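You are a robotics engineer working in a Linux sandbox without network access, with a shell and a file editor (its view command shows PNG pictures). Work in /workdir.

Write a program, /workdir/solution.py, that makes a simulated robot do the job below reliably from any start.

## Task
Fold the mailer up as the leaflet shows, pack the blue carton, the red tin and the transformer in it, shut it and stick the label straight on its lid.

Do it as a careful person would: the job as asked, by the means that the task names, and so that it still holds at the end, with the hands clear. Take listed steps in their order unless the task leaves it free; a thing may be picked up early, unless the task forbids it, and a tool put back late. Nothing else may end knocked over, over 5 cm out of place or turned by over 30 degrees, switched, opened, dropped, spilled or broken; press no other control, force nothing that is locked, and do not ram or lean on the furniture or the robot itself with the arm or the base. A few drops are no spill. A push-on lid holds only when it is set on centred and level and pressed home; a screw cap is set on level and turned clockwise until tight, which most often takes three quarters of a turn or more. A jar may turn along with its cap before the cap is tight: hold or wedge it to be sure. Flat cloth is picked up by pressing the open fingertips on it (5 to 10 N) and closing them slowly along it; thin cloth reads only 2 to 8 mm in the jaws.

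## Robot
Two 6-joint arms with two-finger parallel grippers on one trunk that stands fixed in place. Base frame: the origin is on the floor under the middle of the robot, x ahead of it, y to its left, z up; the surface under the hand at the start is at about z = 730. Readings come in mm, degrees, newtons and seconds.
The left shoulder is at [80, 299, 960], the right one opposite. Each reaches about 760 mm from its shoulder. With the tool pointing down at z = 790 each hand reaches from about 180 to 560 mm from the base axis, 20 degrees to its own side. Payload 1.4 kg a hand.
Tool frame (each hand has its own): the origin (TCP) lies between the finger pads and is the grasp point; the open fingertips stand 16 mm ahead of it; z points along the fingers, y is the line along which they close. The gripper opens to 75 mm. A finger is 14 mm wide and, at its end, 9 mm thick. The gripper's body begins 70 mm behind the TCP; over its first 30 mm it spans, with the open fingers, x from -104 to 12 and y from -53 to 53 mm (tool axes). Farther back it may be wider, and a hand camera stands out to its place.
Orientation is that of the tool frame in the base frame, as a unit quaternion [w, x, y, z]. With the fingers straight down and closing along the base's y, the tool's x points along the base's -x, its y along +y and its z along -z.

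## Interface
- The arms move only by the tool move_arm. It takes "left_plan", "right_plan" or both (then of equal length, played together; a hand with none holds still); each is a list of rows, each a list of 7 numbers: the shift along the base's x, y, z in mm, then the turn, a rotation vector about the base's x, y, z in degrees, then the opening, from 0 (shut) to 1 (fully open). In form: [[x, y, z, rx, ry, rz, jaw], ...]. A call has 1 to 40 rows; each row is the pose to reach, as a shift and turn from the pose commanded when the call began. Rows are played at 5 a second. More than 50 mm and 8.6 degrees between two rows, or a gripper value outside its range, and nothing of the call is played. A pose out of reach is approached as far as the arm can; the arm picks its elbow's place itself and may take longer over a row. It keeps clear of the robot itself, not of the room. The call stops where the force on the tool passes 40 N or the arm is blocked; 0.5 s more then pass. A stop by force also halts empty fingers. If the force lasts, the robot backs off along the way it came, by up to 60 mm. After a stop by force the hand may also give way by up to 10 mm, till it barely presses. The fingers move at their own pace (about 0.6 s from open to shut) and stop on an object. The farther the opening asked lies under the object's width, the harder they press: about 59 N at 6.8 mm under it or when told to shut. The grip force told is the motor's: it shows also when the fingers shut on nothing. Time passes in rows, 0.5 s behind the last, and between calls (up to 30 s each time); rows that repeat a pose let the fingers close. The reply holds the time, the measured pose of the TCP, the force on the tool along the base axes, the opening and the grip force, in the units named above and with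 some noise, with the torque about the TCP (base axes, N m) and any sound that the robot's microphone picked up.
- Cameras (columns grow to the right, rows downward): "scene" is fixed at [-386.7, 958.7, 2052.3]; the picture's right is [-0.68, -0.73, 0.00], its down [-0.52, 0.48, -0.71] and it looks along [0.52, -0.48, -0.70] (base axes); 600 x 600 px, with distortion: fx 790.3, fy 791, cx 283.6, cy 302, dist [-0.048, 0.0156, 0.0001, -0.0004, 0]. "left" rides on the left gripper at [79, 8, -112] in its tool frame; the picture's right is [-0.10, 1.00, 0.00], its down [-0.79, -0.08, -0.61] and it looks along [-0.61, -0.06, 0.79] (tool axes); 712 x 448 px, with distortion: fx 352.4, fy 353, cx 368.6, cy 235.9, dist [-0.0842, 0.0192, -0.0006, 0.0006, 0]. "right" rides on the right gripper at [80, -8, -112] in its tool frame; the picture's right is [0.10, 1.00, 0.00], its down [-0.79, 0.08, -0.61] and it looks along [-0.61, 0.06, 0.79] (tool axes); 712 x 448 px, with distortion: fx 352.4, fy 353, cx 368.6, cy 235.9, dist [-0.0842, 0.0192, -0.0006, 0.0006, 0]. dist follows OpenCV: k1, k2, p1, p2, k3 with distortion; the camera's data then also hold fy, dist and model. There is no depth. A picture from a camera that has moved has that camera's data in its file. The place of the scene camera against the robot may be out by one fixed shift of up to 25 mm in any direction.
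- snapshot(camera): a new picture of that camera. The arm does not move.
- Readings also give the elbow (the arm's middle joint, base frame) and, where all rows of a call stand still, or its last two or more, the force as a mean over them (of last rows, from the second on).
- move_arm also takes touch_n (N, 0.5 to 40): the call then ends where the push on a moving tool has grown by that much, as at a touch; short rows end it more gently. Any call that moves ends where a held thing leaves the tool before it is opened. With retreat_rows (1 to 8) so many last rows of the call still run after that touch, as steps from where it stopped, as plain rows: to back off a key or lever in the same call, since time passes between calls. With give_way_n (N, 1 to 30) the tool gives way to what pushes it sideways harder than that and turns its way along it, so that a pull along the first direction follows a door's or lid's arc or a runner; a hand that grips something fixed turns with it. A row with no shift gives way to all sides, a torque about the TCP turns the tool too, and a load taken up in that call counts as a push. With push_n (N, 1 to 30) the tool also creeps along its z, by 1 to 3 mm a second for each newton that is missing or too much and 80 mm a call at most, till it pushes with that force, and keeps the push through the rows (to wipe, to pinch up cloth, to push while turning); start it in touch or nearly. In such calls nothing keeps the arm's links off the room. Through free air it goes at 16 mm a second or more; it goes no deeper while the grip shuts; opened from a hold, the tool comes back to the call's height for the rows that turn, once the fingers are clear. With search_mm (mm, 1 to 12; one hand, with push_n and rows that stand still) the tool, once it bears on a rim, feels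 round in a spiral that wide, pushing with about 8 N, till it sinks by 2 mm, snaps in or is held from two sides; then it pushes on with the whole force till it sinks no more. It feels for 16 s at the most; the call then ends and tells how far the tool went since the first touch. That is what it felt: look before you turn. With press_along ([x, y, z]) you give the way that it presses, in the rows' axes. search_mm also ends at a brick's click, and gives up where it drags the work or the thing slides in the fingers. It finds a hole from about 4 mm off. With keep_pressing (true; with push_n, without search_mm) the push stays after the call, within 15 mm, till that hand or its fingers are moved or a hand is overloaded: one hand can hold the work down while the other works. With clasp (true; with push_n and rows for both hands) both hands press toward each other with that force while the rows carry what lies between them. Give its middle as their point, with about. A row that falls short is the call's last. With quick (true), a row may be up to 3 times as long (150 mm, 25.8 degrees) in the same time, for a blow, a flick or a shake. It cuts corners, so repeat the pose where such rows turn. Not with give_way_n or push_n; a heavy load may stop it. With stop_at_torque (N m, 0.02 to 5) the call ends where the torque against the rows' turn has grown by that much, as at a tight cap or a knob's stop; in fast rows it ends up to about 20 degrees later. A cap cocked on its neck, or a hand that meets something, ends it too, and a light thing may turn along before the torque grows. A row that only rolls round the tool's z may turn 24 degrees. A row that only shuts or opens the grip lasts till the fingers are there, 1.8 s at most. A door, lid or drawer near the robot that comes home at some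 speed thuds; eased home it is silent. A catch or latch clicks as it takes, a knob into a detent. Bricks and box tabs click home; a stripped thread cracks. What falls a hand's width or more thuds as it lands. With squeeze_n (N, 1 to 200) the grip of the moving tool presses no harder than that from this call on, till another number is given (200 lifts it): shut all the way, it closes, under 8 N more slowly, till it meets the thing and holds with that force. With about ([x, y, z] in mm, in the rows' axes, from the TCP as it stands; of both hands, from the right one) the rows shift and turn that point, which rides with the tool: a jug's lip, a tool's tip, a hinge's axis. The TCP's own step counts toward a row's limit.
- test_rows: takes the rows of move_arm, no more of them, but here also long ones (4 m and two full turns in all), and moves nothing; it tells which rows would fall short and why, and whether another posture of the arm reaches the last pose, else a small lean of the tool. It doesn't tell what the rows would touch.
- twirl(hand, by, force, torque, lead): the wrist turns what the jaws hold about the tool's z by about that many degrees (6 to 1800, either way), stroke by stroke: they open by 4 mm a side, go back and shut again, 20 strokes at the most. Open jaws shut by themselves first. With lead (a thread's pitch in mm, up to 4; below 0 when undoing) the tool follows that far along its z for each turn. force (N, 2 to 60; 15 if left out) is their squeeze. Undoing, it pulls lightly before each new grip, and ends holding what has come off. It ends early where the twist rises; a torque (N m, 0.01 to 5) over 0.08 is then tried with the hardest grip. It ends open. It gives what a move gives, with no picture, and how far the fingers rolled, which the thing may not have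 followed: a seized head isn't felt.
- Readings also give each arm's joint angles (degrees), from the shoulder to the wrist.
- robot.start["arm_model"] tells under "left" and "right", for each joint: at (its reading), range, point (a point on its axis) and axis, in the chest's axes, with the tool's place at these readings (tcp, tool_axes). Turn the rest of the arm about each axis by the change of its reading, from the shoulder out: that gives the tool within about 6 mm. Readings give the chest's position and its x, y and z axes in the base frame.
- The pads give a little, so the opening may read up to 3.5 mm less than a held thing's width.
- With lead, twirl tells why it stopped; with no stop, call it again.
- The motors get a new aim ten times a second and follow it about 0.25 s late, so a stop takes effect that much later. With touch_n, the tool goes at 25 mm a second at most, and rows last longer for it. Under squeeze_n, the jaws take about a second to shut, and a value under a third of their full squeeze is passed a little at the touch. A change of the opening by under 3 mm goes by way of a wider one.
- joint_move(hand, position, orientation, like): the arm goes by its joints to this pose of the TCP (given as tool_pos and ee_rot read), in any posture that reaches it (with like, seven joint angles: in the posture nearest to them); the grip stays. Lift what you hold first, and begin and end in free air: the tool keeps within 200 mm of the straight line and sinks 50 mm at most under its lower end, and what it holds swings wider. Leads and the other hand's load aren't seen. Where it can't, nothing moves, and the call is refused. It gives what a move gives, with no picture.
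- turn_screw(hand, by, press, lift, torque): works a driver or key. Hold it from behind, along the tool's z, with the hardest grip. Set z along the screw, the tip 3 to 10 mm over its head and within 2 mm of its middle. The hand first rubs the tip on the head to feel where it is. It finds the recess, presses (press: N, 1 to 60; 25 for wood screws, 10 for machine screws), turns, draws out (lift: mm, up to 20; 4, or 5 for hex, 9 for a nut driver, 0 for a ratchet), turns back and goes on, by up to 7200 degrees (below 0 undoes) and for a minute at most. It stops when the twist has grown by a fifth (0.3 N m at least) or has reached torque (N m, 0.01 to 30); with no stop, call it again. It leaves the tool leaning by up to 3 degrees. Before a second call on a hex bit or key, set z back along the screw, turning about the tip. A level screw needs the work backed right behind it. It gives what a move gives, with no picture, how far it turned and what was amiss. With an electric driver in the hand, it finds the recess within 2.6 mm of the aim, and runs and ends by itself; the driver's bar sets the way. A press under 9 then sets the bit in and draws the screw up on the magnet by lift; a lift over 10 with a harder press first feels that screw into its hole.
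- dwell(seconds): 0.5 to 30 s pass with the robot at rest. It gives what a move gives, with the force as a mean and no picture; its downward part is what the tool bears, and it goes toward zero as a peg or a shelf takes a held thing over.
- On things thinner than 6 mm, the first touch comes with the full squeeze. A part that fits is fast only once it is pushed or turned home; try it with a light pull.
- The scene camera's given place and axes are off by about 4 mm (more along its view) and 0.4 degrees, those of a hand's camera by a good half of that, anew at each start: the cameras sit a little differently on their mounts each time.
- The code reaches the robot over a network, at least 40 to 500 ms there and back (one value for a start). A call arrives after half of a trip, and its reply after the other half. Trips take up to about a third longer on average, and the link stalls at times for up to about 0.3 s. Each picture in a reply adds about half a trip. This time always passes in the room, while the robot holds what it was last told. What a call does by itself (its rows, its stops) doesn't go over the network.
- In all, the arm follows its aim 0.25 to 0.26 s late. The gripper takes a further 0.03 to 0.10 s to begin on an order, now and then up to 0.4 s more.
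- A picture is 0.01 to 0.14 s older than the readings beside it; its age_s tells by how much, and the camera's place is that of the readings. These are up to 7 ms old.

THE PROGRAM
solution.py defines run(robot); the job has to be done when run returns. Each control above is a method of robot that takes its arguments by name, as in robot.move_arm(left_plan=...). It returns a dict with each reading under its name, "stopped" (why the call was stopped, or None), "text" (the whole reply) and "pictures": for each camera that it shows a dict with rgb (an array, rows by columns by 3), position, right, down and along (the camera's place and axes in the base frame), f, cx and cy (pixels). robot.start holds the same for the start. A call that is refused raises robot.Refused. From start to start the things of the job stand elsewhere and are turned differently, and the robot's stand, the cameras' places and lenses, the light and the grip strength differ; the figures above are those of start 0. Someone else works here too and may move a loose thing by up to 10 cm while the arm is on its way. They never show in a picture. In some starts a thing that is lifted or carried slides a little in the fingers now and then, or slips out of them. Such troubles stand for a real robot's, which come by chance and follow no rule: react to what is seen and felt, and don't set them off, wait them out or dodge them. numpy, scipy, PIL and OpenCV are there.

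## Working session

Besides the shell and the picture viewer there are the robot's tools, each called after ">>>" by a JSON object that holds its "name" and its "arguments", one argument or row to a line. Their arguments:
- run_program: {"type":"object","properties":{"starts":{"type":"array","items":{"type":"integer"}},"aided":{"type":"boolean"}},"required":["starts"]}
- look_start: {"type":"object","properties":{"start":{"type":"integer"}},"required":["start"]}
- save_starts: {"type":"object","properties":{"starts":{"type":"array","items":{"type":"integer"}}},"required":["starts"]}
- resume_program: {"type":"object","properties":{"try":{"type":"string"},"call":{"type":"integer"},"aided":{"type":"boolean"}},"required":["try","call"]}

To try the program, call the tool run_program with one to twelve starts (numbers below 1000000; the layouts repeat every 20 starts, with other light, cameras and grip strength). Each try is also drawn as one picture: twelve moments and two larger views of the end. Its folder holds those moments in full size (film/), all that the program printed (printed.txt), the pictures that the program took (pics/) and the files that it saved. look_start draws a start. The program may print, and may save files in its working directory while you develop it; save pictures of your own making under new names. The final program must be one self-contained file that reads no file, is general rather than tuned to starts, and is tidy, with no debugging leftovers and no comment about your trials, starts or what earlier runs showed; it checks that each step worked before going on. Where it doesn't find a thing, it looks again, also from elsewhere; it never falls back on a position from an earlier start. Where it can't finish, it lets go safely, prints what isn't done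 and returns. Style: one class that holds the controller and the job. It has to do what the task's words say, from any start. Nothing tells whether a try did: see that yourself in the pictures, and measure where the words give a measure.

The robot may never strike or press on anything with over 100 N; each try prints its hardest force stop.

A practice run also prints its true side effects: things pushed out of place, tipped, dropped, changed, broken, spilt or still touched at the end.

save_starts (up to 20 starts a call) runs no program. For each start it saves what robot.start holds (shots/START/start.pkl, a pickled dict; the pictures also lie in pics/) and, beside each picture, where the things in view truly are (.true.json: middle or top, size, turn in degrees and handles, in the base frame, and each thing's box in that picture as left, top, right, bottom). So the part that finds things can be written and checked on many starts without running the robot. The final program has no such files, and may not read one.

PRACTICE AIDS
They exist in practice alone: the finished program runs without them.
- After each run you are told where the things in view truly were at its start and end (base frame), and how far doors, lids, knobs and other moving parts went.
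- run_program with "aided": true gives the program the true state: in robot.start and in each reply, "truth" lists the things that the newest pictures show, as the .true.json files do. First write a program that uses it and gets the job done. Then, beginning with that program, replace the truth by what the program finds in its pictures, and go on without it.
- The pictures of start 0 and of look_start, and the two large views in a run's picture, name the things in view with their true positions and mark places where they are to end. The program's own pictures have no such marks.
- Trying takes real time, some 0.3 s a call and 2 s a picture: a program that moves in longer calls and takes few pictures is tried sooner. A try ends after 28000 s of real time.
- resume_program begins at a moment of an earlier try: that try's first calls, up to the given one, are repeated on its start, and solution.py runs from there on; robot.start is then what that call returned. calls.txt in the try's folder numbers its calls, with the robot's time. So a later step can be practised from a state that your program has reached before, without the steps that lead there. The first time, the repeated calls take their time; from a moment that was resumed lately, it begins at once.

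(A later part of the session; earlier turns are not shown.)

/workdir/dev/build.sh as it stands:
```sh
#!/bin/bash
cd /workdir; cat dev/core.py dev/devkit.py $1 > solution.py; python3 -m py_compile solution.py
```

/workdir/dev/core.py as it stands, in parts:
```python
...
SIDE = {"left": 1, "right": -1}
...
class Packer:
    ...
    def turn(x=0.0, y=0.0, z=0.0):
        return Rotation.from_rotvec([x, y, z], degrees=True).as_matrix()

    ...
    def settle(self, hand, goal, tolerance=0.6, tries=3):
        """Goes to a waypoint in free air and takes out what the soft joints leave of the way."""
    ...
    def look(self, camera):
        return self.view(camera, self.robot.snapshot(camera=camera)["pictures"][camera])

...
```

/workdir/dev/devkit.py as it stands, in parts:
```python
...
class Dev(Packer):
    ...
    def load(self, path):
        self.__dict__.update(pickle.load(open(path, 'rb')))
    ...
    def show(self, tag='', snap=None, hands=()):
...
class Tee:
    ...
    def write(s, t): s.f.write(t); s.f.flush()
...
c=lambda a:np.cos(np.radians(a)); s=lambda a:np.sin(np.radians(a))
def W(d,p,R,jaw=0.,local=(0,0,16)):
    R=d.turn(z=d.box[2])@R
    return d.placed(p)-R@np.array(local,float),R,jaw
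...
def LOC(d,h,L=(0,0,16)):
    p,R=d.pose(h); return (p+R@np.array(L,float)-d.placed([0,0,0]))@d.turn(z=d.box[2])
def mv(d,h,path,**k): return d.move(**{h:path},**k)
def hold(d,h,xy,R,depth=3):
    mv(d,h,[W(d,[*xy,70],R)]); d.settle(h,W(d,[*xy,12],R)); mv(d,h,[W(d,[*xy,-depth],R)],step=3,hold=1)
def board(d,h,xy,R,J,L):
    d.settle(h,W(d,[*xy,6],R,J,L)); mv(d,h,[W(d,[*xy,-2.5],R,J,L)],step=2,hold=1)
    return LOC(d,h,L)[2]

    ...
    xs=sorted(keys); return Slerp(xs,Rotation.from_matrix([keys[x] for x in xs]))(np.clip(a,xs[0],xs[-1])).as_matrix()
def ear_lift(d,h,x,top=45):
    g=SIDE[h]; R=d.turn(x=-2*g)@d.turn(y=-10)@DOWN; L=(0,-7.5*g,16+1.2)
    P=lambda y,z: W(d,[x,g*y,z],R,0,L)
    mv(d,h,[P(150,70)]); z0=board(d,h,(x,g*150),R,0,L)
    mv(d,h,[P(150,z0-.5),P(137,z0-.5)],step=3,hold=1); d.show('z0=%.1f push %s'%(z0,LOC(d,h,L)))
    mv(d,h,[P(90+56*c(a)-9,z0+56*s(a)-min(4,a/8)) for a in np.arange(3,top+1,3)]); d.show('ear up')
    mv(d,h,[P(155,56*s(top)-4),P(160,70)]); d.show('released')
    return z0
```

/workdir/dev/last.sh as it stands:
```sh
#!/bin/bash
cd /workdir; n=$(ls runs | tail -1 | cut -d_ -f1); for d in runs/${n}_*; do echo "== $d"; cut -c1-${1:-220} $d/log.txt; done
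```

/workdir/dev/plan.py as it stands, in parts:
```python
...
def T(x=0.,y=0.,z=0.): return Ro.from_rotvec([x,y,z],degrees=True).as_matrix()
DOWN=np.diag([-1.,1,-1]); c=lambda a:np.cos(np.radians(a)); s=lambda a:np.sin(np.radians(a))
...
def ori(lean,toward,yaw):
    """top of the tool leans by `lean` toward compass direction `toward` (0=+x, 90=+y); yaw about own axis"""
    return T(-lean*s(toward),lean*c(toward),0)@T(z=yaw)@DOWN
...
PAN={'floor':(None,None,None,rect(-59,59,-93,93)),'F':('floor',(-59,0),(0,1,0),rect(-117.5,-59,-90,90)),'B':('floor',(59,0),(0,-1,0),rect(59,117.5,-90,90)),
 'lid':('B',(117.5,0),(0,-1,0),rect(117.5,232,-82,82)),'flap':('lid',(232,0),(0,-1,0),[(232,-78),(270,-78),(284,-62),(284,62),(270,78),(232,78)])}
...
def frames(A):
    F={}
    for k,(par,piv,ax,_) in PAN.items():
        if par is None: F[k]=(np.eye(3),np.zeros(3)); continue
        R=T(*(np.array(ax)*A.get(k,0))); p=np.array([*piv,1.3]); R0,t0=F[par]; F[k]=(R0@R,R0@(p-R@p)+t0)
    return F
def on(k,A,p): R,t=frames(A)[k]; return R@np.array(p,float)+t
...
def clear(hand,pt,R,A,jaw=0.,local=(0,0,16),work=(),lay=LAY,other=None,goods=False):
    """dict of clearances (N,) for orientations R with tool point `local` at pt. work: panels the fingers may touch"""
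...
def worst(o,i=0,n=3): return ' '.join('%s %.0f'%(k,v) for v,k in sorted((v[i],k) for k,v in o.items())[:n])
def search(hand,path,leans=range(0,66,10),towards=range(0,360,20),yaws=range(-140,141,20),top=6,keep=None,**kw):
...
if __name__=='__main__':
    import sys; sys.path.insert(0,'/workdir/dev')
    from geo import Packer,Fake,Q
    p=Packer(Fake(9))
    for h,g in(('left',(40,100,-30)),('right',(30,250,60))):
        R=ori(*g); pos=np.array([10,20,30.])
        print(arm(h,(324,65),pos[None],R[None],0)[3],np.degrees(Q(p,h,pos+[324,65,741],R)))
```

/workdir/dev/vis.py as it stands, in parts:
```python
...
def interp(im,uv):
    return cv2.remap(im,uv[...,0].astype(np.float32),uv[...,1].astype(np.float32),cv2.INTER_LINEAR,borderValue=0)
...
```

```bash
cd /workdir; ls runs; ls runs/024_start3 runs/024_start3/film | head -40; ls start0/pics; cat runs/024_start3/log.txt | head -60; python3 -c "
import json
t=json.load(open('shots/3/pics/000_scene.true.json'))
t=t if isinstance(t,list) else t
for x in (t if isinstance(t,list) else t.get('things',t)): print(json.dumps(x)[:420])
" | head -40
```

```text
002_start1
003_start9
004_start9
005_start4
005_start9
006_start9
007_start9
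008_start9
009_start9
010_start9
011_start9
012_start9
013_start9
014_start9
015_start9
016_start9
017_start9
018_start9
019_start3
020_start3
021_start3
022_start3
023_start3
024_start3
runs/024_start3:
calls.txt
film
film.png
log.txt
pics
printed.txt
solution.py

runs/024_start3/film:
00_51s.png
01_62s.png
02_68s.png
03_80s.png
04_109s.png
05_116s.png
06_184s.png
07_222s.png
08_290s.png
09_338s.png
10_356s.png
11_385s.png
000_left.json
000_left.png
000_right.json
000_right.png
000_scene.json
000_scene.png
z0=0.6 t=69.8 M[422, 55, 742] y1 t0  l tip[-86.2 158.6   0.4] lag[ 0.2 -1.1 -3.2] F[-0.1  0.  11.2] w0.0
push [-87.9 142.9   1.1] t=71.8 M[422, 55, 742] y1 t0  l tip[-87.8 150.4   1. ] lag[ 1.9 -5.9 -1.1] F[-2.   2.9  3.2] w0.0
at 15 [-87.6 142.1  11.8] t=73.5 M[422, 55, 742] y1 t0 eFL=10.5
at 30 [-87.8 138.4  23. ] t=75.1 M[422, 55, 742] y1 t0 eFL=23.1
at 45 [-87.8 131.6  34.6] t=76.7 M[422, 55, 742] y1 t0 eFL=37.3
at 60 [-87.6 121.1  44.7] t=78.4 M[422, 55, 742] y1 t0 eFL=52.5
slide t=80.0 M[422, 55, 742] y1 t0 eFL=72.4
at 95 t=81.4 M[422, 55, 742] y1 t0 eFL=85.7
held 0 t=81.4 M[422, 55, 742] y1 t0 eFL=85.7 l tip[-88.7 100.6  43.4] lag[ 2.8 -3.3 -1.1] F[-4.3  2.2  2.4] w0.0
back t=84.1 M[422, 55, 742] y1 t0 eFL=42.3
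at 95 t=88.3 M[422, 55, 742] y1 t0 eFL=90.7
held 20 t=108.9 M[422, 55, 742] y1 t0 eFL=91.7 l tip[-85.9  96.9  43.1] lag[-0.1 -1.8 -0.5] F[-1.5  1.3  0.7] w0.0
back t=111.6 M[422, 55, 742] y1 t0 eFL=53.2
at 95 t=115.8 M[422, 55, 742] y1 t0 eFL=91.7
held 30 t=146.4 M[422, 55, 742] y1 t0 eFL=92.3 l tip[-85.6  97.1  43.4] lag[-0.3 -2.  -0.8] F[-0.7  1.7 -0.1] w0.0
back t=149.1 M[422, 56, 742] y1 t0 eFL=53.6
at 95 t=153.3 M[422, 56, 742] y1 t0 eFL=91.6
held 30 t=183.9 M[422, 56, 742] y1 t0 eFL=92.4 l tip[-86.3  97.2  42.6] lag[ 0.3 -2.1  0. ] F[-0.6  1.2  1.2] w0.0
back t=186.7 M[422, 56, 742] y1 t0 eFL=53.6
at 95 t=190.9 M[422, 56, 742] y1 t0 eFL=92
held 60 t=252.2 M[422, 56, 742] y1 t0 eFL=92.3 l tip[-86.   97.9  42.6] lag[ 0.  -2.8  0. ] F[-0.2  0.   0.4] w0.0
back t=254.8 M[422, 56, 742] y1 t0 eFL=53.6
at 95 t=259.2 M[422, 56, 742] y1 t0 eFL=94.1
held 60 t=320.4 M[422, 57, 742] y1 t0 eFL=94.1 l tip[-86.2  96.9  42.6] lag[ 0.3 -1.7  0. ] F[-0.2 -0.1  0.8] w0.0
back t=323.1 M[422, 57, 742] y1 t0 eFL=54.7
(2, 9, 3) z0=0.9 push [-118.3   41.     1.1] t=336.6 M[422, 57, 742] y1 t0 eFL=54.7 l tip[-125.8   40.9    1.1] lag[ 9.8 -0.7 -0.9] F[-4.2  0.6  3.6] w0.0
up [-115.7   41.2    7.6] t=338.0 M[422, 57, 742] y1 t0 F=3.9 eFL=54.7 l tip[-123.2   41.1    7.5] lag[ 7.2 -1.   3.1] F[-1.9  0.9 -3.2] w0.0
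(2, 16, 3) z0=1.1 push [-115.2   41.2    0.8] t=348.6 M[422, 57, 742] y1 t0 eFL=54.7 l tip[-122.7   41.1    0.9] lag[13.7 -0.8 -0.6] F[-4.9 -0.8  4.8] w0.0
up [-112.    43.4    8.6] t=350.1 M[424, 58, 742] y0 t0 F=5.1 eFL=54.6 l tip[-119.5   43.3    8.6] lag[10.6 -3.1  2.2] F[-1.9  0.3 -3.4] w0.0
(2, 16, 1) z0=1.0 push [-112.2   41.3    1.1] t=360.4 M[424, 58, 742] y0 t0 eFL=54.5 l tip[-119.7   41.2    1.2] lag[10.7 -1.  -1. ] F[-5.   0.7  1.4] w0.0
up [-111.2   41.9    8.4] t=363.2 M[425, 59, 742] y-1 t0 F=4.8 eFL=54.5 l tip[-118.7   41.8    8.4] lag[ 9.7 -1.6  2.3] F[-0.7 -1.6 -1.3] w0.0
(-3, 14, 3) z0=0.6 push [-111.1   39.9    1. ] t=370.3 M[425, 59, 742] y-1 t0 eFL=54.5 l tip[-118.5   39.8    1.6] lag[ 7.5  0.4 -1.1] F[-4.5 -0.1  2.3] w0.0
up [-107.9   41.3    9.4] t=371.8 M[426, 60, 742] y-1 t0 F=0.9 eFL=54.5 l tip[-115.4   41.2    9.9] lag[ 4.4 -1.1  1. ] F[-0.3 -0.7 -2.1] w0.0
(6, 14, 3) z0=1.7 push [-118.8   41.     1.2] t=382.3 M[426, 60, 742] y-1 t0 F=0.9 eFL=54.5 l tip[-126.3   40.8    0.8] lag[15.3 -0.5 -0.4] F[-6.6 -0.7  8.1] w0.0
up [-107.4   40.8   10.6] t=383.7 M[426, 60, 742] y-1 t0 F=0.7 eFL=54.5 l tip[-114.9   40.8    9.9] lag[ 3.9 -0.7  1. ] F[ 0.4  0.9 -2. ] w0.0
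{"name": "mailer", "centre": [422.0, 54.0, 742.0], "size": [186.0, 118.0, 3.0], "yaw": -89.0, "tilt": 0, "foot_top_z": [741.0, 744.0], "box": [214, 278, 319, 368]}
{"name": "blue carton", "centre": [658.0, 344.0, 752.0], "size": [56.0, 56.0, 22.0], "yaw": -112.0, "tilt": 0, "foot_top_z": [741.0, 763.0], "box": [283, 179, 310, 204]}
{"name": "mailer inside", "top": [426.0, 54.0, 744.0], "size": [142.0, 91.0], "yaw": -89.0}
{"name": "red tin", "centre": [689.0, 246.0, 751.0], "size": [50.0, 50.0, 20.0], "yaw": 155.0, "tilt": 0, "foot_top_z": [741.0, 761.0], "box": [319, 202, 342, 223]}
{"name": "transformer", "centre": [472.0, 356.0, 752.0], "size": [44.0, 34.0, 22.0], "yaw": 133.0, "tilt": 0, "foot_top_z": [741.0, 763.0], "box": [208, 207, 231, 223]}
{"name": "label", "centre": [595.0, -218.0, 816.0], "size": [70.0, 90.0, 0.0], "yaw": -89.0, "tilt": 0, "foot_top_z": [815.0, 817.0], "box": [403, 342, 475, 376]}
{"name": "mailer left front ear", "centre": [333.0, 169.0, 742.0], "handles": [[337.0, 190.0, 742.0]], "moves": "turns", "axis": [1.0, 0.02, 0.0], "pivot": [332.0, 143.0, 742.0], "now": -0.0, "shut_open": [90.0, 0.0], "box": [184, 285, 214, 313]}
{"name": "mailer left inner wall", "centre": [419.0, 241.0, 742.0], "handles": [[418.0, 262.0, 742.0]], "moves": "turns", "axis": [1.0, 0.02, 0.0], "pivot": [419.0, 212.0, 742.0], "now": -0.0, "shut_open": [90.0, 0.0], "box": [192, 242, 252, 280]}
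{"name": "mailer left wall top", "centre": [419.0, 209.0, 742.0], "moves": "turns", "axis": [1.0, 0.02, 0.0], "pivot": [419.0, 206.0, 742.0], "now": -0.0, "shut_open": [90.0, 0.0], "box": [202, 259, 253, 280]}
{"name": "mailer left outer wall", "centre": [420.0, 177.0, 742.0], "moves": "turns", "axis": [1.0, 0.02, 0.0], "pivot": [420.0, 148.0, 742.0], "now": 0.0, "shut_open": [90.0, 0.0], "box": [201, 260, 268, 301]}
{"name": "mailer front wall", "centre": [334.0, 53.0, 742.0], "moves": "turns", "axis": [-0.02, 1.0, 0.0], "pivot": [363.0, 53.0, 742.0], "now": 0.0, "shut_open": [90.0, 0.0], "box": [189, 302, 259, 367]}
{"name": "mailer left back ear", "centre": [507.0, 172.0, 742.0], "handles": [[502.0, 193.0, 742.0]], "moves": "turns", "axis": [1.0, 0.02, 0.0], "pivot": [509.0, 146.0, 742.0], "now": 0.0, "shut_open": [90.0, 0.0], "box": [259, 254, 292, 279]}
{"name": "mailer right inner wall", "centre": [425.0, -132.0, 742.0], "handles": [[426.0, -153.0, 742.0]], "moves": "turns", "axis": [-1.0, -0.02, 0.0], "pivot": [425.0, -104.0, 742.0], "now": -0.0, "shut_open": [90.0, 0.0]}
{"name": "mailer right wall top", "centre": [425.0, -100.0, 742.0], "moves": "turns", "axis": [-1.0, -0.02, 0.0], "pivot": [425.0, -97.0, 742.0], "now": -0.0, "shut_open": [90.0, 0.0], "box": [325, 368, 337, 374]}
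{"name": "packing board", "centre": [492.0, 56.0, 735.0], "size": [740.0, 430.0, 11.0], "yaw": -89.0, "tilt": 0, "foot_top_z": [730.0, 741.0], "box": [128, 174, 511, 533]}
{"name": "mailer back wall", "centre": [510.0, 56.0, 742.0], "moves": "turns", "axis": [0.02, -1.0, 0.0], "pivot": [481.0, 55.0, 742.0], "now": -0.0, "shut_open": [90.0, 0.0], "box": [269, 268, 344, 343]}
```

View /workdir/start0/pics/000_scene.png

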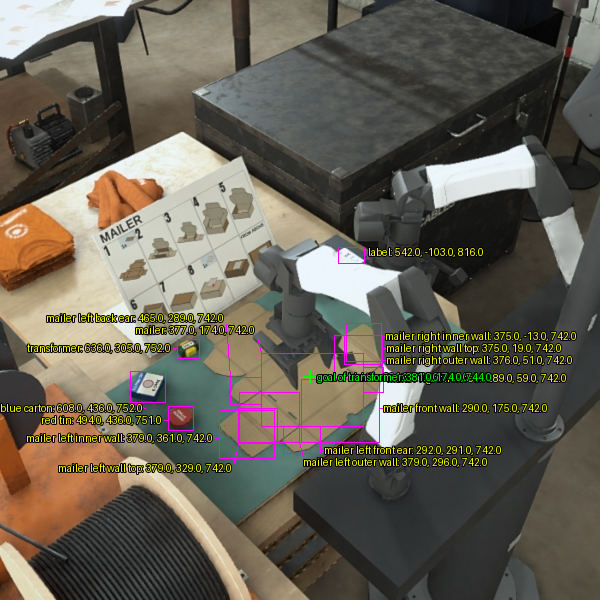

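```bash
cd /workdir; python3 -c "
import json,glob
S={}
for n in (3,):
  for f in glob.glob('shots/%d/pics/*.true.json'%n):
    t=json.load(open(f))
    for x in (t if isinstance(t,list) else t.get('things',t)): S[x['name']]=x
for k,x in S.items():
  x.pop('box',None); print(json.dumps(x)[:300])
" | tail -22
```

```text
{"name": "mailer", "centre": [422.0, 54.0, 742.0], "size": [186.0, 118.0, 3.0], "yaw": -89.0, "tilt": 0, "foot_top_z": [741.0, 744.0]}
{"name": "blue carton", "centre": [658.0, 344.0, 752.0], "size": [56.0, 56.0, 22.0], "yaw": -112.0, "tilt": 0, "foot_top_z": [741.0, 763.0]}
{"name": "mailer inside", "top": [426.0, 54.0, 744.0], "size": [142.0, 91.0], "yaw": -89.0}
{"name": "red tin", "centre": [689.0, 246.0, 751.0], "size": [50.0, 50.0, 20.0], "yaw": 155.0, "tilt": 0, "foot_top_z": [741.0, 761.0]}
{"name": "transformer", "centre": [472.0, 356.0, 752.0], "size": [44.0, 34.0, 22.0], "yaw": 133.0, "tilt": 0, "foot_top_z": [741.0, 763.0]}
{"name": "label", "centre": [595.0, -218.0, 816.0], "size": [70.0, 90.0, 0.0], "yaw": -89.0, "tilt": 0, "foot_top_z": [815.0, 817.0]}
{"name": "mailer left front ear", "centre": [333.0, 169.0, 742.0], "handles": [[337.0, 190.0, 742.0]], "moves": "turns", "axis": [1.0, 0.02, 0.0], "pivot": [332.0, 143.0, 742.0], "now": -0.0, "shut_open": [90.0, 0.0]}
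{"name": "mailer left inner wall", "centre": [419.0, 241.0, 742.0], "handles": [[418.0, 262.0, 742.0]], "moves": "turns", "axis": [1.0, 0.02, 0.0], "pivot": [419.0, 212.0, 742.0], "now": -0.0, "shut_open": [90.0, 0.0]}
{"name": "mailer left wall top", "centre": [419.0, 209.0, 742.0], "moves": "turns", "axis": [1.0, 0.02, 0.0], "pivot": [419.0, 206.0, 742.0], "now": -0.0, "shut_open": [90.0, 0.0]}
{"name": "mailer left outer wall", "centre": [420.0, 177.0, 742.0], "moves": "turns", "axis": [1.0, 0.02, 0.0], "pivot": [420.0, 148.0, 742.0], "now": 0.0, "shut_open": [90.0, 0.0]}
{"name": "mailer front wall", "centre": [334.0, 53.0, 742.0], "moves": "turns", "axis": [-0.02, 1.0, 0.0], "pivot": [363.0, 53.0, 742.0], "now": 0.0, "shut_open": [90.0, 0.0]}
{"name": "mailer left back ear", "centre": [507.0, 172.0, 742.0], "handles": [[502.0, 193.0, 742.0]], "moves": "turns", "axis": [1.0, 0.02, 0.0], "pivot": [509.0, 146.0, 742.0], "now": 0.0, "shut_open": [90.0, 0.0]}
{"name": "mailer right inner wall", "centre": [425.0, -132.0, 742.0], "handles": [[426.0, -153.0, 742.0]], "moves": "turns", "axis": [-1.0, -0.02, 0.0], "pivot": [425.0, -104.0, 742.0], "now": -0.0, "shut_open": [90.0, 0.0]}
{"name": "mailer right wall top", "centre": [425.0, -100.0, 742.0], "moves": "turns", "axis": [-1.0, -0.02, 0.0], "pivot": [425.0, -97.0, 742.0], "now": -0.0, "shut_open": [90.0, 0.0]}
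{"name": "packing board", "centre": [492.0, 56.0, 735.0], "size": [740.0, 430.0, 11.0], "yaw": -89.0, "tilt": 0, "foot_top_z": [730.0, 741.0]}
{"name": "mailer back wall", "centre": [510.0, 56.0, 742.0], "moves": "turns", "axis": [0.02, -1.0, 0.0], "pivot": [481.0, 55.0, 742.0], "now": -0.0, "shut_open": [90.0, 0.0]}
```

View /workdir/runs/024_start3/film.png

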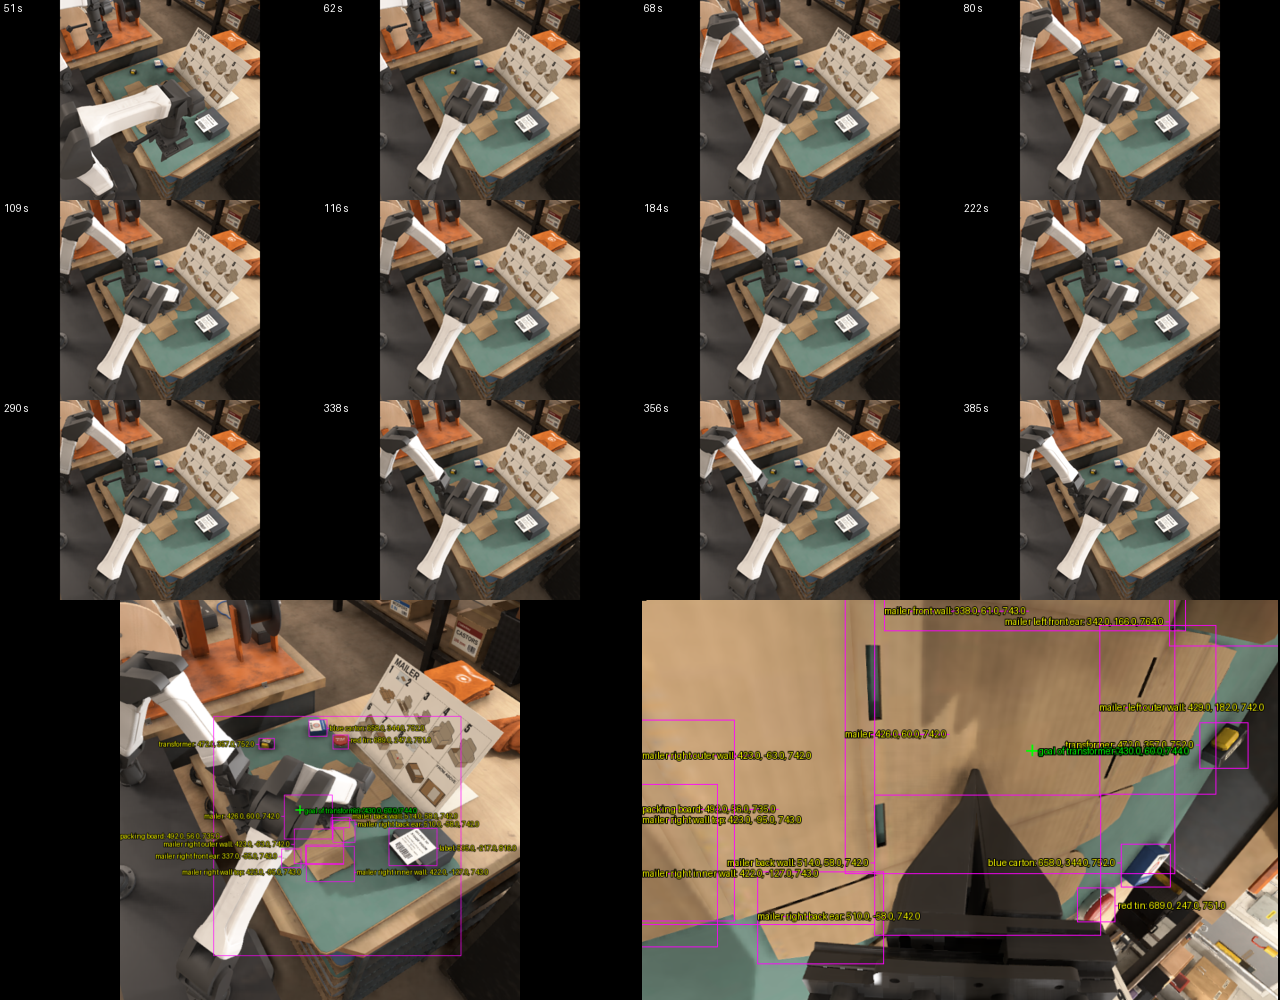

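```bash
cd /workdir; python3 -c "
import json,glob
for n in range(20):
  S={}
  for f in glob.glob('shots/%d/pics/*.true.json'%n):
    t=json.load(open(f))
    for x in (t if isinstance(t,list) else t.get('things',t)): S[x['name']]=x
  m=S['mailer']['centre']
  print(n,m[:2],' '.join('%s(%d,%d,t%d)'%(k[:3],S[k]['centre'][0]-m[0],S[k]['centre'][1]-m[1],S[k]['tilt']) for k in ('blue carton','red tin','transformer') if k in S))
  if n==19 or n==5:
    for k,x in S.items():
      if 'handles' in x and n==19: print('   ',k,[ [a-b for a,b in zip(h,m)] for h in x['handles']],x['shut_open'])
"
```

```text
0 [377.0, 174.0] blu(231,262,t0) red(117,262,t0) tra(259,131,t0)
1 [322.0, 124.0] blu(201,303,t0) red(90,333,t0) tra(99,263,t0)
2 [324.0, 65.0] blu(212,323,t0) red(309,307,t13) tra(259,116,t0)
3 [422.0, 54.0] blu(236,290,t0) red(267,192,t0) tra(50,302,t0)
4 [374.0, 165.0] blu(205,214,t0) red(293,291,t23) tra(67,329,t0)
5 [324.0, 165.0] blu(292,342,t15) red(206,237,t0) tra(282,218,t0)
6 [316.0, 61.0] blu(196,324,t0) red(274,268,t0) tra(271,194,t0)
7 [325.0, 71.0] blu(47,313,t0) red(149,224,t0) tra(298,303,t17)
8 [324.0, 65.0] blu(88,289,t0) red(269,171,t0) tra(159,193,t0)
9 [324.0, 65.0] blu(221,238,t0) red(46,264,t0) tra(221,304,t0)
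10 [328.0, 58.0] blu(231,344,t0) red(88,279,t0) tra(264,117,t0)
11 [320.0, 52.0] blu(269,132,t0) red(288,321,t26) tra(147,196,t0)
12 [324.0, 165.0] blu(225,336,t0) red(36,285,t0) tra(215,217,t0)
13 [374.0, 115.0] blu(296,301,t16) red(140,232,t0) tra(75,345,t0)
14 [381.0, 110.0] blu(149,312,t0) red(258,216,t0) tra(56,283,t0)
15 [328.0, 75.0] blu(31,298,t0) red(289,270,t0) tra(125,188,t0)
16 [329.0, 50.0] blu(150,201,t0) red(264,335,t0) tra(118,309,t0)
17 [324.0, 165.0] blu(190,308,t0) red(276,261,t0) tra(46,260,t0)
18 [425.0, 63.0] blu(214,348,t0) red(194,193,t0) tra(271,137,t0)
19 [372.0, 172.0] blu(240,181,t0) red(119,201,t0) tra(21,280,t0)
    mailer right front ear [[-83.0, -137.0, 0.0]] [90.0, 0.0]
    mailer left front ear [[-83.0, 137.0, 0.0]] [90.0, 0.0]
    mailer left inner wall [[0.0, 207.0, 0.0]] [90.0, 0.0]
    mailer right inner wall [[-1.0, -208.0, 0.0]] [90.0, 0.0]
    mailer left back ear [[83.0, 136.0, 0.0]] [90.0, 0.0]
```

```bash
cd /workdir; cat > dev/p1.py <<'E'
import sys; sys.path.insert(0,'dev')
from plan import *
def pinch(ear,A,rho,flip,u=36,v=36):
    g=1 if ear[2]=='L' else -1; sx=-1 if ear[1]=='F' else 1
    R,t=frames(A)[ear]; G=R@np.array([sx*(59+u),g*(90+v),1.3])+t
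    top=R@np.array([sx*s(rho),g*c(rho),0]); n=R[:,2]*g*flip
    z=-top; y=-n; return G,np.array([np.cross(y,z),y,z]).T
if __name__=='__main__':
  for hand,ear in(('left','eFL'),('right','eFR'),('left','eBL'),('right','eBR')):
    print(hand,ear)
    for phi,psi in((0,30),(0,45),(0,60),(30,45),(60,45),(90,45),(90,0),(90,-25),(115,0),(135,0)):
        A={ear[1]:phi,ear:psi}
        if ear[1]=='B': A['F']=85
        for flip in(1,):
            rh=np.arange(-40,131,10); Rs=[pinch(ear,A,r,flip)[1] for r in rh]
            o=clear(hand,pinch(ear,A,0,flip)[0],Rs,A,jaw=.05,local=(0,0,8)); o.pop(ear)
            sc=np.min(list(o.values()),0); i=sc.argmax()
            print('  ',phi,psi,flip,'ok',rh[sc>5].tolist(),'best',rh[i],worst(o,i,2))
E
python3 dev/p1.py
```

```text
left eFL
   0 30 1 ok [] best -20 iL -7 board -5
   0 45 1 ok [-20] best -20 shelf 6 iL 17
   0 60 1 ok [-30, -20, -10] best -20 shelf 26 boardf 36
   30 45 1 ok [0, 10, 20, 30] best 10 iL 25 shelf 26
   60 45 1 ok [20, 30, 40, 50, 60, 70] best 60 F 33 shelf 35
   90 45 1 ok [50, 60, 70, 80, 90, 100, 110] best 90 F 34 oL 41
   90 0 1 ok [40, 50, 60, 70, 80, 90] best 60 joint 32 F 34
   90 -25 1 ok [] best 50 shelf -17 joint -2
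   115 0 1 ok [50, 60, 70, 80, 90, 100, 110] best 70 F 34 oL 35
   135 0 1 ok [] best 60 joint 1 board 5
right eFR
   0 30 1 ok [] best -20 iR -7 board -5
   0 45 1 ok [-20] best -20 shelf 6 iR 17
   0 60 1 ok [-30, -20, -10] best -20 shelf 26 boardf 36
   30 45 1 ok [0, 10, 20, 30] best 10 iR 25 shelf 26
   60 45 1 ok [30, 40, 50, 60, 70] best 60 F 33 shelf 35
   90 45 1 ok [50, 60, 70, 80, 90, 100, 110] best 80 F 34 joint 37
   90 0 1 ok [] best 60 joint -37 F 34
   90 -25 1 ok [] best 60 joint -89 shelf -21
   115 0 1 ok [] best 90 joint -24 F 35
   135 0 1 ok [] best 70 feeder -14 joint -11
left eBL
   0 30 1 ok [-30, -20, -10, 0] best -10 board 13 iL 21
   0 45 1 ok [-30, -20, -10, 0] best -10 boardf 32 B 41
   0 60 1 ok [-30, -20, -10, 0] best -10 B 41 boardf 41
   30 45 1 ok [-20, -10, 0, 10, 20, 30] best 0 B 33 lid 39
   60 45 1 ok [10, 20, 30] best 20 B 33 wL 34
   90 45 1 ok [30] best 30 board 10 joint 13
   90 0 1 ok [] best 40 wL -2 joint 1
   90 -25 1 ok [] best 60 wL -16 joint -11
   115 0 1 ok [] best 50 wL -16 joint 5
   135 0 1 ok [] best 50 wL -16 joint -2
right eBR
   0 30 1 ok [] best -40 eFR -3 iR 1
   0 45 1 ok [] best -40 eFR -2 feeder 5
   0 60 1 ok [-30, -20, -10, 0] best -30 eFR 30 feeder 32
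   30 45 1 ok [-20, -10, 0, 10, 20, 30] best -10 feeder 28 B 33
   60 45 1 ok [10, 20, 30] best 20 B 33 wR 34
   90 45 1 ok [30] best 30 board 10 iR 17
   90 0 1 ok [30] best 30 board 10 wR 10
   90 -25 1 ok [] best 50 wR -13 feeder -12
   115 0 1 ok [30] best 30 board 7 wR 10
   135 0 1 ok [] best 40 wR -2 joint 8
```

```bash
cd /workdir; cat > dev/p2.py <<'E'
import sys; sys.path.insert(0,'dev')
from plan import *
for hand,g in(('left',1),('right',-1)):
  for B in (0,85):
    print(hand,'B',B)
    for phis in((40,60),(60,90),(90,115),(115,140)):
        path=[]
        for phi in phis:
            A={'F':phi,'B':B}
            path.append((on('F',A,(-59-(54 if phi<70 else 48),g*65,-9)),A))
        print(phis); search(hand,path,leans=range(0,51,10),top=2,work={'F':-1},local=(0,0,12))
E
python3 dev/p2.py
```

```text
left B 0
(40, 60)
   (10, 60, -80) F 1 shelf 3 eFL 22
   (20, 80, -80) shelf 0 F 2 eFL 17
(60, 90)
   (10, 80, -80) F 7 shelf 10 eFL 20
   (10, 60, -80) F 7 shelf 15 eFL 20
(90, 115)
   (30, 120, -80) shelf 10 F 11 joint 15
   (20, 120, -80) F 10 shelf 17 eFL 18
(115, 140)
   (20, 160, -80) F 16 joint 23 eFL 24
   (20, 140, -80) F 16 eFL 24 joint 25
left B 85
(40, 60)
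   (10, 60, -80) F 1 shelf 3 eFL 22
   (20, 80, -80) shelf 0 F 2 eFL 17
(60, 90)
   (10, 80, -80) F 7 shelf 10 eFL 20
   (10, 60, -80) F 7 flap 15 shelf 15
(90, 115)
   (30, 120, -80) shelf 10 F 11 joint 15
   (20, 120, -80) F 10 shelf 17 eFL 18
(115, 140)
   (20, 160, -80) F 16 joint 23 eFL 24
   (20, 140, -80) F 16 eFL 24 joint 25
right B 0
(40, 60)
   (10, 300, 80) F 1 shelf 3 eFR 22
   (20, 280, 80) shelf 0 F 2 eFR 17
(60, 90)
   (10, 280, 80) F 7 shelf 10 eFR 20
   (10, 300, 80) F 7 shelf 15 eFR 20
(90, 115)
   (30, 240, 80) shelf 10 F 11 eFR 16
   (20, 240, 80) F 10 shelf 17 eFR 18
(115, 140)
   (30, 220, 80) F 16 shelf 21 eFR 24
   (20, 200, 80) F 16 eFR 24 shelf 26
right B 85
(40, 60)
   (10, 300, 80) F 1 shelf 3 eFR 22
   (20, 280, 80) shelf 0 F 2 eFR 17
(60, 90)
   (10, 280, 80) F 7 shelf 10 eFR 20
   (10, 300, 80) F 7 shelf 15 eFR 20
(90, 115)
   (30, 240, 80) shelf 10 F 11 eFR 16
   (20, 240, 80) F 10 shelf 17 eFR 18
(115, 140)
   (30, 220, 80) F 16 shelf 21 eFR 24
   (20, 200, 80) F 16 eFR 24 shelf 26
```

```bash
cd /workdir; cat >> dev/plan.py <<'E'

from scipy.spatial.transform import Slerp
def mixR(keys,a):
    xs=sorted(keys); return Slerp(xs,Ro.from_matrix([ori(*keys[x]) for x in xs]))(np.clip(a,xs[0],xs[-1])).as_matrix()
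def dp(hand,steps,leans=range(0,81,10),towards=range(0,360,15),yaws=range(-135,136,15),cap=18,turn=.25,keep=None,**kw):
    """steps: [(tag,pt,A,opts)]; best orientation sequence"""
    G=[(a,b,y) for a in leans for b in (towards if a else [0]) for y in yaws]
    if keep: G=[g for g in G if keep(g)]
    R=np.array([ori(*g) for g in G]); Q=Ro.from_matrix(R).as_quat(); cand=[]
    for st in steps:
        k2=dict(kw); k2.update(st[3] if len(st)>3 else {})
        o=clear(hand,st[1],R,st[2],**k2); sc=np.min(list(o.values()),0); i=np.argsort(-sc)[:400]
        cand.append((i,np.maximum(cap-sc[i],0)**2/8,o))
    cost=cand[0][1]; back=[]
    for (i0,_,_),(i1,c1,_) in zip(cand,cand[1:]):
        ang=np.degrees(2*np.arccos(np.clip(abs(Q[i0]@Q[i1].T),0,1))); tot=cost[:,None]+turn*ang+.004*ang**2
        back.append(tot.argmin(0)); cost=tot.min(0)+c1
    j=[cost.argmin()]
    for b in back[::-1]: j.append(b[j[-1]])
    for st,(i,_,o),k in zip(steps,cand,j[::-1]): print('  ',st[0],G[i[k]],worst(o,i[k]))
E
cat > dev/p3.py <<'E'
import sys; sys.path.insert(0,'dev')
from plan import *
K={0:(70,230,-10),30:(72,265,15),50:(78,270,30),70:(78,270,30),90:(70,280,0),120:(68,282,30)}
for phi in range(10,141,10):
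    A={'B':phi,'eBR':15}
    o=clear('right',on('B',A,(101,-80,-4)),mixR(K,phi),A,jaw=1,local=(0,-41.2,12.2),work={'B':-1,'eBR':-1})
    print(phi,worst(o,0,4))
for hand,g in(('right',-1),('left',1)):
  print('shut',hand)
  e='eB'+'RL'[g>0]
  dp(hand,[(phi,on('B',{'B':phi},(108,g*80,-9)),{'B':phi,e:20}) for phi in(30,50,70,90,105,120,140)],local=(0,0,12),work={'B':-1,e:-1},goods=True,keep=lambda G:s(G[1])*g>-.3)
E
time python3 dev/p3.py 2>&1 | tail -32
```

```text
10 eBR -8 B 5 boardf 10 lid 13
20 eBR -5 B 6 wR 9 lid 11
30 eBR 2 wR 3 B 7 lid 10
40 eBR 4 B 7 wR 8 lid 11
50 eBR 6 B 8 wR 10 lid 12
60 eBR 6 wR 7 B 8 lid 13
70 wR 5 eBR 6 B 8 lid 15
80 wR -3 lid 1 eBR 6 B 8
90 eBR 7 B 8 lid 12 wR 14
100 eBR 8 B 9 lid 12 wR 19
110 eBR 9 B 10 lid 12 wR 19
120 eBR 10 B 11 lid 13 wR 19
130 eBR 11 B 11 lid 17 wR 18
140 eBR 11 B 11 lid 17 wR 18
shut right
   30 (50, 270, -15) feeder -2 wR -2 B 0
   50 (60, 255, -15) feeder 0 B 2 eBR 2
   70 (60, 255, -30) feeder 1 wR 1 eBR 3
   90 (60, 270, -15) wR 7 eBR 9 feeder 9
   105 (60, 270, -15) eBR 10 B 11 lid 11
   120 (60, 270, -15) lid 11 eBR 11 B 12
   140 (60, 270, -15) lid 11 wR 12 eBR 13
shut left
   30 (60, 105, 15) eBL -2 goods -2 wL -1
   50 (60, 105, 15) B 2 eBL 2 wL 3
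   70 (70, 105, 15) eBL 3 B 4 wL 6
   90 (40, 75, 0) lid 10 wL 10 joint 10
   105 (40, 75, 0) lid 11 wL 11 eBL 14
   120 (40, 75, 0) lid 12 wL 12 B 15
   140 (40, 75, 0) lid 12 wL 13 B 16
real	0m16.053s
user	0m14.693s
sys	0m1.548s
```

```bash
cd /workdir; cat > dev/p4.py <<'E'
import sys; sys.path.insert(0,'dev')
from plan import *
def best(tag,hand,pts,states,**kw):
    print(tag)
    for p in pts:
        print(p,end=''); search(hand,[((*p,2.6),A,dict(other=o)) for A,o in states],top=1,leans=range(20,56,10),towards=range(40,181,20) if hand=='left' else range(180,321,20),work={'floor':1},goods=True,**kw)
oF=lambda phi,o:('right',on('F',{'F':phi},(-107,-65,-9)),ori(*o),0)
oB=lambda phi:('right',on('B',{'B':phi},(108,-80,-9)),ori(60,268,-15),0)
for B in(0,85):
    best('F push, B=%d'%B,'left',[(10,20),(10,50),(30,20),(30,50)],[({'F':p,'B':B},oF(p,o)) for p,o in((60,(10,285,80)),(100,(25,255,80)),(140,(35,240,80)))])
for F in(0,85):
  for top in(120,140):
    best('B push to %d, F=%d'%(top,F),'left',[(-40,20),(-40,50),(-40,80),(-25,80),(-30,110)],[({'B':p,'F':F},oB(p)) for p in(90,105,top-10,top)])
E
time python3 dev/p4.py 2>&1 | tail -42
```

```text
F push, B=0
(10, 20)   (20, 80, 0) floor 12 arm 18 boardf 21
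(10, 50)   (20, 80, -20) floor 12 boardf 22 F 24
(30, 20)   (20, 80, 0) floor 12 boardf 21 arm 21
(30, 50)   (20, 80, 80) floor 13 boardf 18 arm 19
F push, B=85
(10, 20)   (50, 120, -40) eFL -3 lid -3 wL -2
(10, 50)   (40, 140, -20) F 1 wL 4 eFL 7
(30, 20)   (50, 140, -20) eFL -5 F -5 arm -2
(30, 50)   (40, 160, 20) eFL -1 arm 1 F 4
B push to 120, F=0
(-40, 20)   (40, 120, 80) eFL -2 wL -2 board -0
(-40, 50)   (30, 120, 80) wL 6 lid 10 floor 11
(-40, 80)   (30, 140, 80) joint 10 floor 11 oL 12
(-25, 80)   (30, 160, 80) joint 7 wL 9 flap 9
(-30, 110)   (30, 140, 80) joint 11 oL 11 wL 11
B push to 140, F=0
(-40, 20)   (40, 140, -100) lid -15 flap -15 shelf -8
(-40, 50)   (30, 160, 80) wL -10 lid -8 flap -8
(-40, 80)   (40, 100, 100) wL -2 iL 0 board 3
(-25, 80)   (40, 80, 80) wL -2 iL 0 board 3
(-30, 110)   (30, 80, 80) wL 8 goods 10 oL 10
B push to 120, F=85
(-40, 20)   (30, 180, -100) shelf -5 F -4 flap -3
(-40, 50)   (50, 120, -100) F -2 joint -1 eFL -0
(-40, 80)   (50, 120, -100) eFL -0 joint 0 F 0
(-25, 80)   (40, 120, 60) wL 2 eFL 4 iL 7
(-30, 110)   (30, 120, 80) eFL 7 wL 7 oL 11
B push to 140, F=85
(-40, 20)   (50, 140, 80) eFL -14 joint -14 shelf -14
(-40, 50)   (30, 160, 80) wL -10 lid -8 flap -8
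(-40, 80)   (40, 100, 100) eFL -5 wL -2 iL 0
(-25, 80)   (40, 80, 80) wL -2 iL 0 board 3
(-30, 110)   (30, 80, 80) wL 8 goods 10 oL 10
real	1m1.781s
user	0m41.878s
sys	0m20.080s
```

```bash
cd /workdir; python3 - <<'E'
s=open('dev/devkit.py').read()
i=s.index('def ear_lift')
s=s[:i]+'''
sys.path.insert(0,'/workdir/dev')
from plan import frames,on,PAN
def ear_lift(d,h,x,top=45,fwd=10):
    g=SIDE[h]; R=d.turn(x=-2*g)@d.turn(y=-fwd)@DOWN; L=(7 if fwd else 0,-7.5*g,16)
    P=lambda y,z: W(d,[x,g*y,z],R,0,L)
    mv(d,h,[P(150,70)]); z0=board(d,h,(x,g*150),R,0,L)
    mv(d,h,[P(150,z0-.5),P(137,z0-.5)],step=3,hold=1); d.show('z0=%.1f push %s'%(z0,LOC(d,h,L)))
    mv(d,h,[P(90+56*c(a)-9,z0+56*s(a)-min(4,a/8)) for a in np.arange(3,top+1,3)]); d.show('ear up')
    mv(d,h,[P(158,56*s(top)-4),P(160,70)]); d.show('released')
    return z0
def pinch(d,ear,A,rho,jaw,u=36,v=36,n=0):
    g=1 if ear[2]=='L' else -1; sx=-1 if ear[1]=='F' else 1
    R,t=frames(A)[ear]; G=R@np.array([sx*(59+u),g*(90+v),1.3+n])+t
    z=-R@np.array([sx*s(rho),g*c(rho),0]); y=-R[:,2]*g
    return W(d,G,np.array([np.cross(y,z),y,z]).T,jaw,(0,0,8))
'''
open('dev/devkit.py','w').write(s)
E
cat > dev/e10.py <<'E'
def main(robot):
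    d = Dev(robot,'/workdir/runs/012_start9/cal.pkl'); d.ncalls=41
    h='right'
    hold(d,'left',(20,10),ori(25,85,0),6); d.look('left'); d.show('held',hands=['left'])
    ear_lift(d,h,-86,54)
    e='eFR'; A={e:50}
    J=36/75
    # lower finger's pad tip: enters under the ear's end
    R=pinch(d,e,A,-20,J)[1]; R=d.turn(z=-d.box[2])@R; L=(0,-18,16)
    P=lambda y,z: W(d,[-92,-y,z],R,J,L)
    mv(d,h,[P(156,50)]); d.settle(h,P(154,11)); d.show('before')
    mv(d,h,[P(139,11),P(132,14)],step=5); d.show('under')
    mv(d,h,[pinch(d,e,A,-20,J,n=15)],step=5); d.show('lifted')
    mv(d,h,[pinch(d,e,A,-20,.2,n=5),pinch(d,e,A,-20,.016)],step=5,hold=3); d.show('pinched w%.1f g%.0f'%(d.state[h+'_width'],d.state[h+'_grasp_force']),hands=[h])
    rho=lambda a:np.interp(a,[0,30,60,90],[-20,0,28,52])
    for a1 in (20,40,60,80,90):
        mv(d,h,[pinch(d,e,{'F':a,e:50},rho(a),.016) for a in np.arange(a1-15 if a1<90 else 85,a1+1,5)]); d.show('F %d'%a1,hands=[h])
    d.state=d.robot.dwell(seconds=2); d.look(h)
    A={'F':90,e:50}
    mv(d,h,[pinch(d,e,A,52,.3)],hold=1); d.show('opened')
    mv(d,h,[pinch(d,e,{'F':55,e:30},40,.4,u=70,v=70)]); d.show('away')
    Q=lambda a,r,o,n=-9: W(d,on('F',{'F':a},(-59-r,-65,n)),ori(*o),0,(0,0,12))
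    mv(d,h,[Q(45,100,(10,285,80))]); d.show('over')
    mv(d,h,[Q(40,66,(10,285,80),-12),Q(40,54,(10,285,80),-12)],step=10);d.show('behind',hands=[h])
    K={40:ori(10,285,80),70:ori(12,280,80),100:ori(25,255,80),140:ori(35,240,80)}
    Q=lambda a: W(d,on('F',{'F':a},(-59-np.interp(a,[50,80],[54,48]),-65,-4)),mixR(K,a),0,(0,0,12))
    for a1 in (60,80,100,120,140):
        mv(d,h,[Q(a) for a in np.arange(a1-15,a1+1,5)]); d.show('F %d'%a1,hands=[h])
    d.state=d.robot.dwell(seconds=6); d.show('held')
    mv(d,h,[Q(a) for a in (120,100,80,70)]); d.show('back')
    mv(d,h,[W(d,[-70,-120,120],ori(10,280,40))]); d.show('end',snap='scene'); d.show('end')
E
dev/build.sh dev/e10.py; python3 - <<'E'
import pickle
d=pickle.load(open('/workdir/runs/012_start9/cal.pkl','rb')); print(d.keys(), d.get('ncalls'))
E
```

```text
dict_keys(['chest', 'model', 'error', 'command', 'jaw', 'box', 'ncalls']) 41
```

>>> {"name": "resume_program", "arguments": {
  "try": "012_start9",
  "call": 41,
  "aided": true
}}

```text
start 9: the program ran to its end; ended at 70 s after 9 calls; force stops 0; side effects: spares box is still touched; picture: runs/025_start9/film.png
truly, at the start (base frame, mm): mailer middle [324.0, 65.0, 742.0], turned -90.0 degrees; blue carton middle [545.0, 303.0, 752.0], turned 91.0 degrees; mailer inside top [328.0, 65.0, 744.0], turned -90.0 degrees; red tin middle [370.0, 329.0, 751.0], turned -144.0 degrees; transformer middle [545.0, 369.0, 752.0], turned 177.0 degrees; label middle [492.0, -210.0, 816.0], turned -90.0 degrees; mailer right front ear middle [237.0, -51.0, 742.0], turned to -0.0 degrees (shut 90.0, open 0.0); mailer right outer wall middle [324.0, -58.0, 742.0], turned to 0.0 degrees (shut 90.0, open 0.0); mailer right wall top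 middle [324.0, -90.0, 742.0], turned to -0.0 degrees (shut 90.0, open 0.0); mailer right inner wall middle [324.0, -122.0, 742.0], turned to -0.0 degrees (shut 90.0, open 0.0); mailer left inner wall middle [324.0, 252.0, 742.0], turned to -0.0 degrees (shut 90.0, open 0.0); mailer front wall middle [236.0, 65.0, 742.0], turned to 0.0 degrees (shut 90.0, open 0.0); mailer left wall top middle [324.0, 220.0, 742.0], turned to -0.0 degrees (shut 90.0, open 0.0); mailer right back ear middle [411.0, -51.0, 742.0], turned to 0.0 degrees (shut 90.0, open 0.0); mailer left outer wall middle [324.0, 187.0, 742.0], turned to 0.0 degrees (shut 90.0, open 0.0); packing board middle [394.0, 65.0, 735.0], turned -90.0 degrees
truly, at the end (base frame, mm): mailer middle [324.0, 65.0, 742.0], turned -90.0 degrees; blue carton middle [545.0, 303.0, 752.0], turned 91.0 degrees; mailer inside top [328.0, 65.0, 744.0], turned -90.0 degrees; red tin middle [370.0, 329.0, 751.0], turned -144.0 degrees; transformer middle [545.0, 369.0, 752.0], turned 177.0 degrees; label middle [492.0, -210.0, 816.0], turned -90.0 degrees; mailer right front ear middle [237.0, -51.0, 742.0], turned to 0.0 degrees (shut 90.0, open 0.0); packing board middle [394.0, 65.0, 735.0], turned -90.0 degrees; mailer back wall middle [412.0, 65.0, 742.0], turned to 0.0 degrees (shut 90.0, open 0.0); mailer right wall top middle [324.0, -90.0, 742.0], turned to -0.0 degrees (shut 90.0, open 0.0); mailer right inner wall middle [324.0, -122.0, 743.0], turned to -0.0 degrees (shut 90.0, open 0.0); mailer right outer wall middle [324.0, -58.0, 742.0], turned to 0.0 degrees (shut 90.0, open 0.0); mailer left outer wall middle [324.0, 187.0, 742.0], turned to 0.0 degrees (shut 90.0, open 0.0); mailer front wall middle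 [236.0, 65.0, 742.0], turned to 0.0 degrees (shut 90.0, open 0.0); mailer left back ear middle [411.0, 181.0, 742.0], turned to 0.0 degrees (shut 90.0, open 0.0); mailer left wall top middle [324.0, 220.0, 742.0], turned to -0.0 degrees (shut 90.0, open 0.0)
truly, parts that move: mailer right front ear turns from 90 (shut) to 0 (open) degrees: -0 at the start, -0 to -0 on the way, 0 at the end; mailer right outer wall turns from 90 (shut) to 0 (open) degrees: 0 at the start, 0 to 0 on the way, 0 at the end; mailer right wall top turns from 90 (shut) to 0 (open) degrees: -0 at the start, -0 to -0 on the way, -0 at the end; mailer right inner wall turns from 90 (shut) to 0 (open) degrees: -0 at the start, -0 to -0 on the way, -0 at the end; mailer left inner wall turns from 90 (shut) to 0 (open) degrees: -0 at the start, -0 to -0 on the way, -0 at the end; mailer front wall turns from 90 (shut) to 0 (open) degrees: 0 at the start, 0 to 0 on the way, 0 at the end; mailer left wall top turns from 90 (shut) to 0 (open) degrees: -0 at the start, -0 to -0 on the way, -0 at the end; mailer right back ear turns from 90 (shut) to 0 (open) degrees: 0 at the start, 0 to 0 on the way, 0 at the end
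```

```bash
cd /workdir; dev/last.sh
```

```text
== runs/025_start9
held #48 M(324,65,742) y0 t0  l lag[ 0.9  0.6 -9. ] F[-0.3  6.2 19. ]
   ! 69.5 right SHORT: row 2 (row 2: the arm would meet the robot's body; short by 7.0 mm and 0.0 degrees)
ABORT #50  l lag[ 0.9  0.7 -9. ] F[-0.3  7.1 17.8] r lag[0. 0. 0.] F[ 1.  -0.1  1.5]
File "solution.py", line 474, in run
    try: main(robot)
  File "solution.py", line 516, in main
    ear_lift(d,h,-86,54)
  File "solution.py", line 502, in ear_lift
    mv(d,h,[P(150,70)]); z0=board(d,h,(x,g*150),R,0,L)
  File "solution.py", line 490, in board
    d.settle(h,W(d,[*xy,6],R,J,L)); mv(d,h,[W(d,[*xy,-2.5],R,J,L)],step=2,hold=1)
  File "solution.py", line 189, in settle
    self.move(**{hand: [goal]}, hold=1)
  File "solution.py", line 163, in move
    if not self.play(rows[:40], **options):
  File "solution.py", line 443, in play
    if not ok and getattr(self,'strict',True) and 'touch_n' not in o: self.show('ABORT', hands=HANDS); raise RuntimeError('stop')
RuntimeError: stop

real 12 s
```

```bash
cd /workdir; cat > dev/p5.py <<'E'
import sys; sys.path.insert(0,'dev')
from plan import *
for hand,x,y in(('right',-84,-143),('right',84,-143),('right',0,-216),('left',-25,216),('right',225,-100)):
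  g=np.sign(y)
  for f in(-10,0,5,10,15):
    R=T(x=-2*g)@T(y=f)@DOWN
    o=clear(hand,(x,y,0),R,{},local=(0,-7.5*g,16))
    print(hand,x,y,f,worst({k:v for k,v in o.items() if k in('shelf','joint','feeder','leaflet')}))
E
python3 dev/p5.py
```

```text
right -84 -143 -10 shelf -23 joint 55 feeder 130
right -84 -143 0 shelf -5 joint 67 feeder 111
right -84 -143 5 shelf 2 joint 63 feeder 103
right -84 -143 10 shelf 8 joint 55 feeder 96
right -84 -143 15 shelf 19 joint 46 feeder 91
right 84 -143 -10 joint 20 feeder 23 shelf 110
right 84 -143 0 joint -32 feeder 14 shelf 133
right 84 -143 5 joint -32 feeder 9 leaflet 136
right 84 -143 10 joint -32 feeder 7 leaflet 122
right 84 -143 15 joint -32 feeder 7 leaflet 102
right 0 -216 -10 shelf 26 feeder 44 joint 64
right 0 -216 0 feeder 21 shelf 50 joint 67
right 0 -216 5 feeder 11 joint 56 shelf 63
right 0 -216 10 feeder 2 joint 44 shelf 78
right 0 -216 15 feeder -4 joint 31 shelf 92
left -25 216 -10 shelf 1 joint 45 leaflet 257
left -25 216 0 shelf 25 joint 62 leaflet 237
left -25 216 5 shelf 39 joint 67 leaflet 225
left -25 216 10 shelf 54 joint 55 leaflet 206
left -25 216 15 joint 44 shelf 68 leaflet 187
right 225 -100 -10 joint -32 feeder 52 leaflet 52
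right 225 -100 0 joint -32 leaflet 32 feeder 52
right 225 -100 5 joint -32 leaflet 21 feeder 51
right 225 -100 10 joint -32 leaflet 6 feeder 51
right 225 -100 15 joint -32 leaflet -13 feeder 50
```

```bash
cd /workdir; sed -i 's/def ear_lift(d,h,x,top=45,fwd=10):/def ear_lift(d,h,x,top=45):\n    fwd=10 if x>0 else -14/; s/L=(7 if fwd else 0,-7.5\*g,16)/L=(7*np.sign(fwd),-7.5*g,16)/' dev/devkit.py; sed -i 's/ear_lift(d,h,-86,54)/ear_lift(d,h,-80,54)/' dev/e10.py; dev/build.sh dev/e10.py
```

```text
(no output)
```

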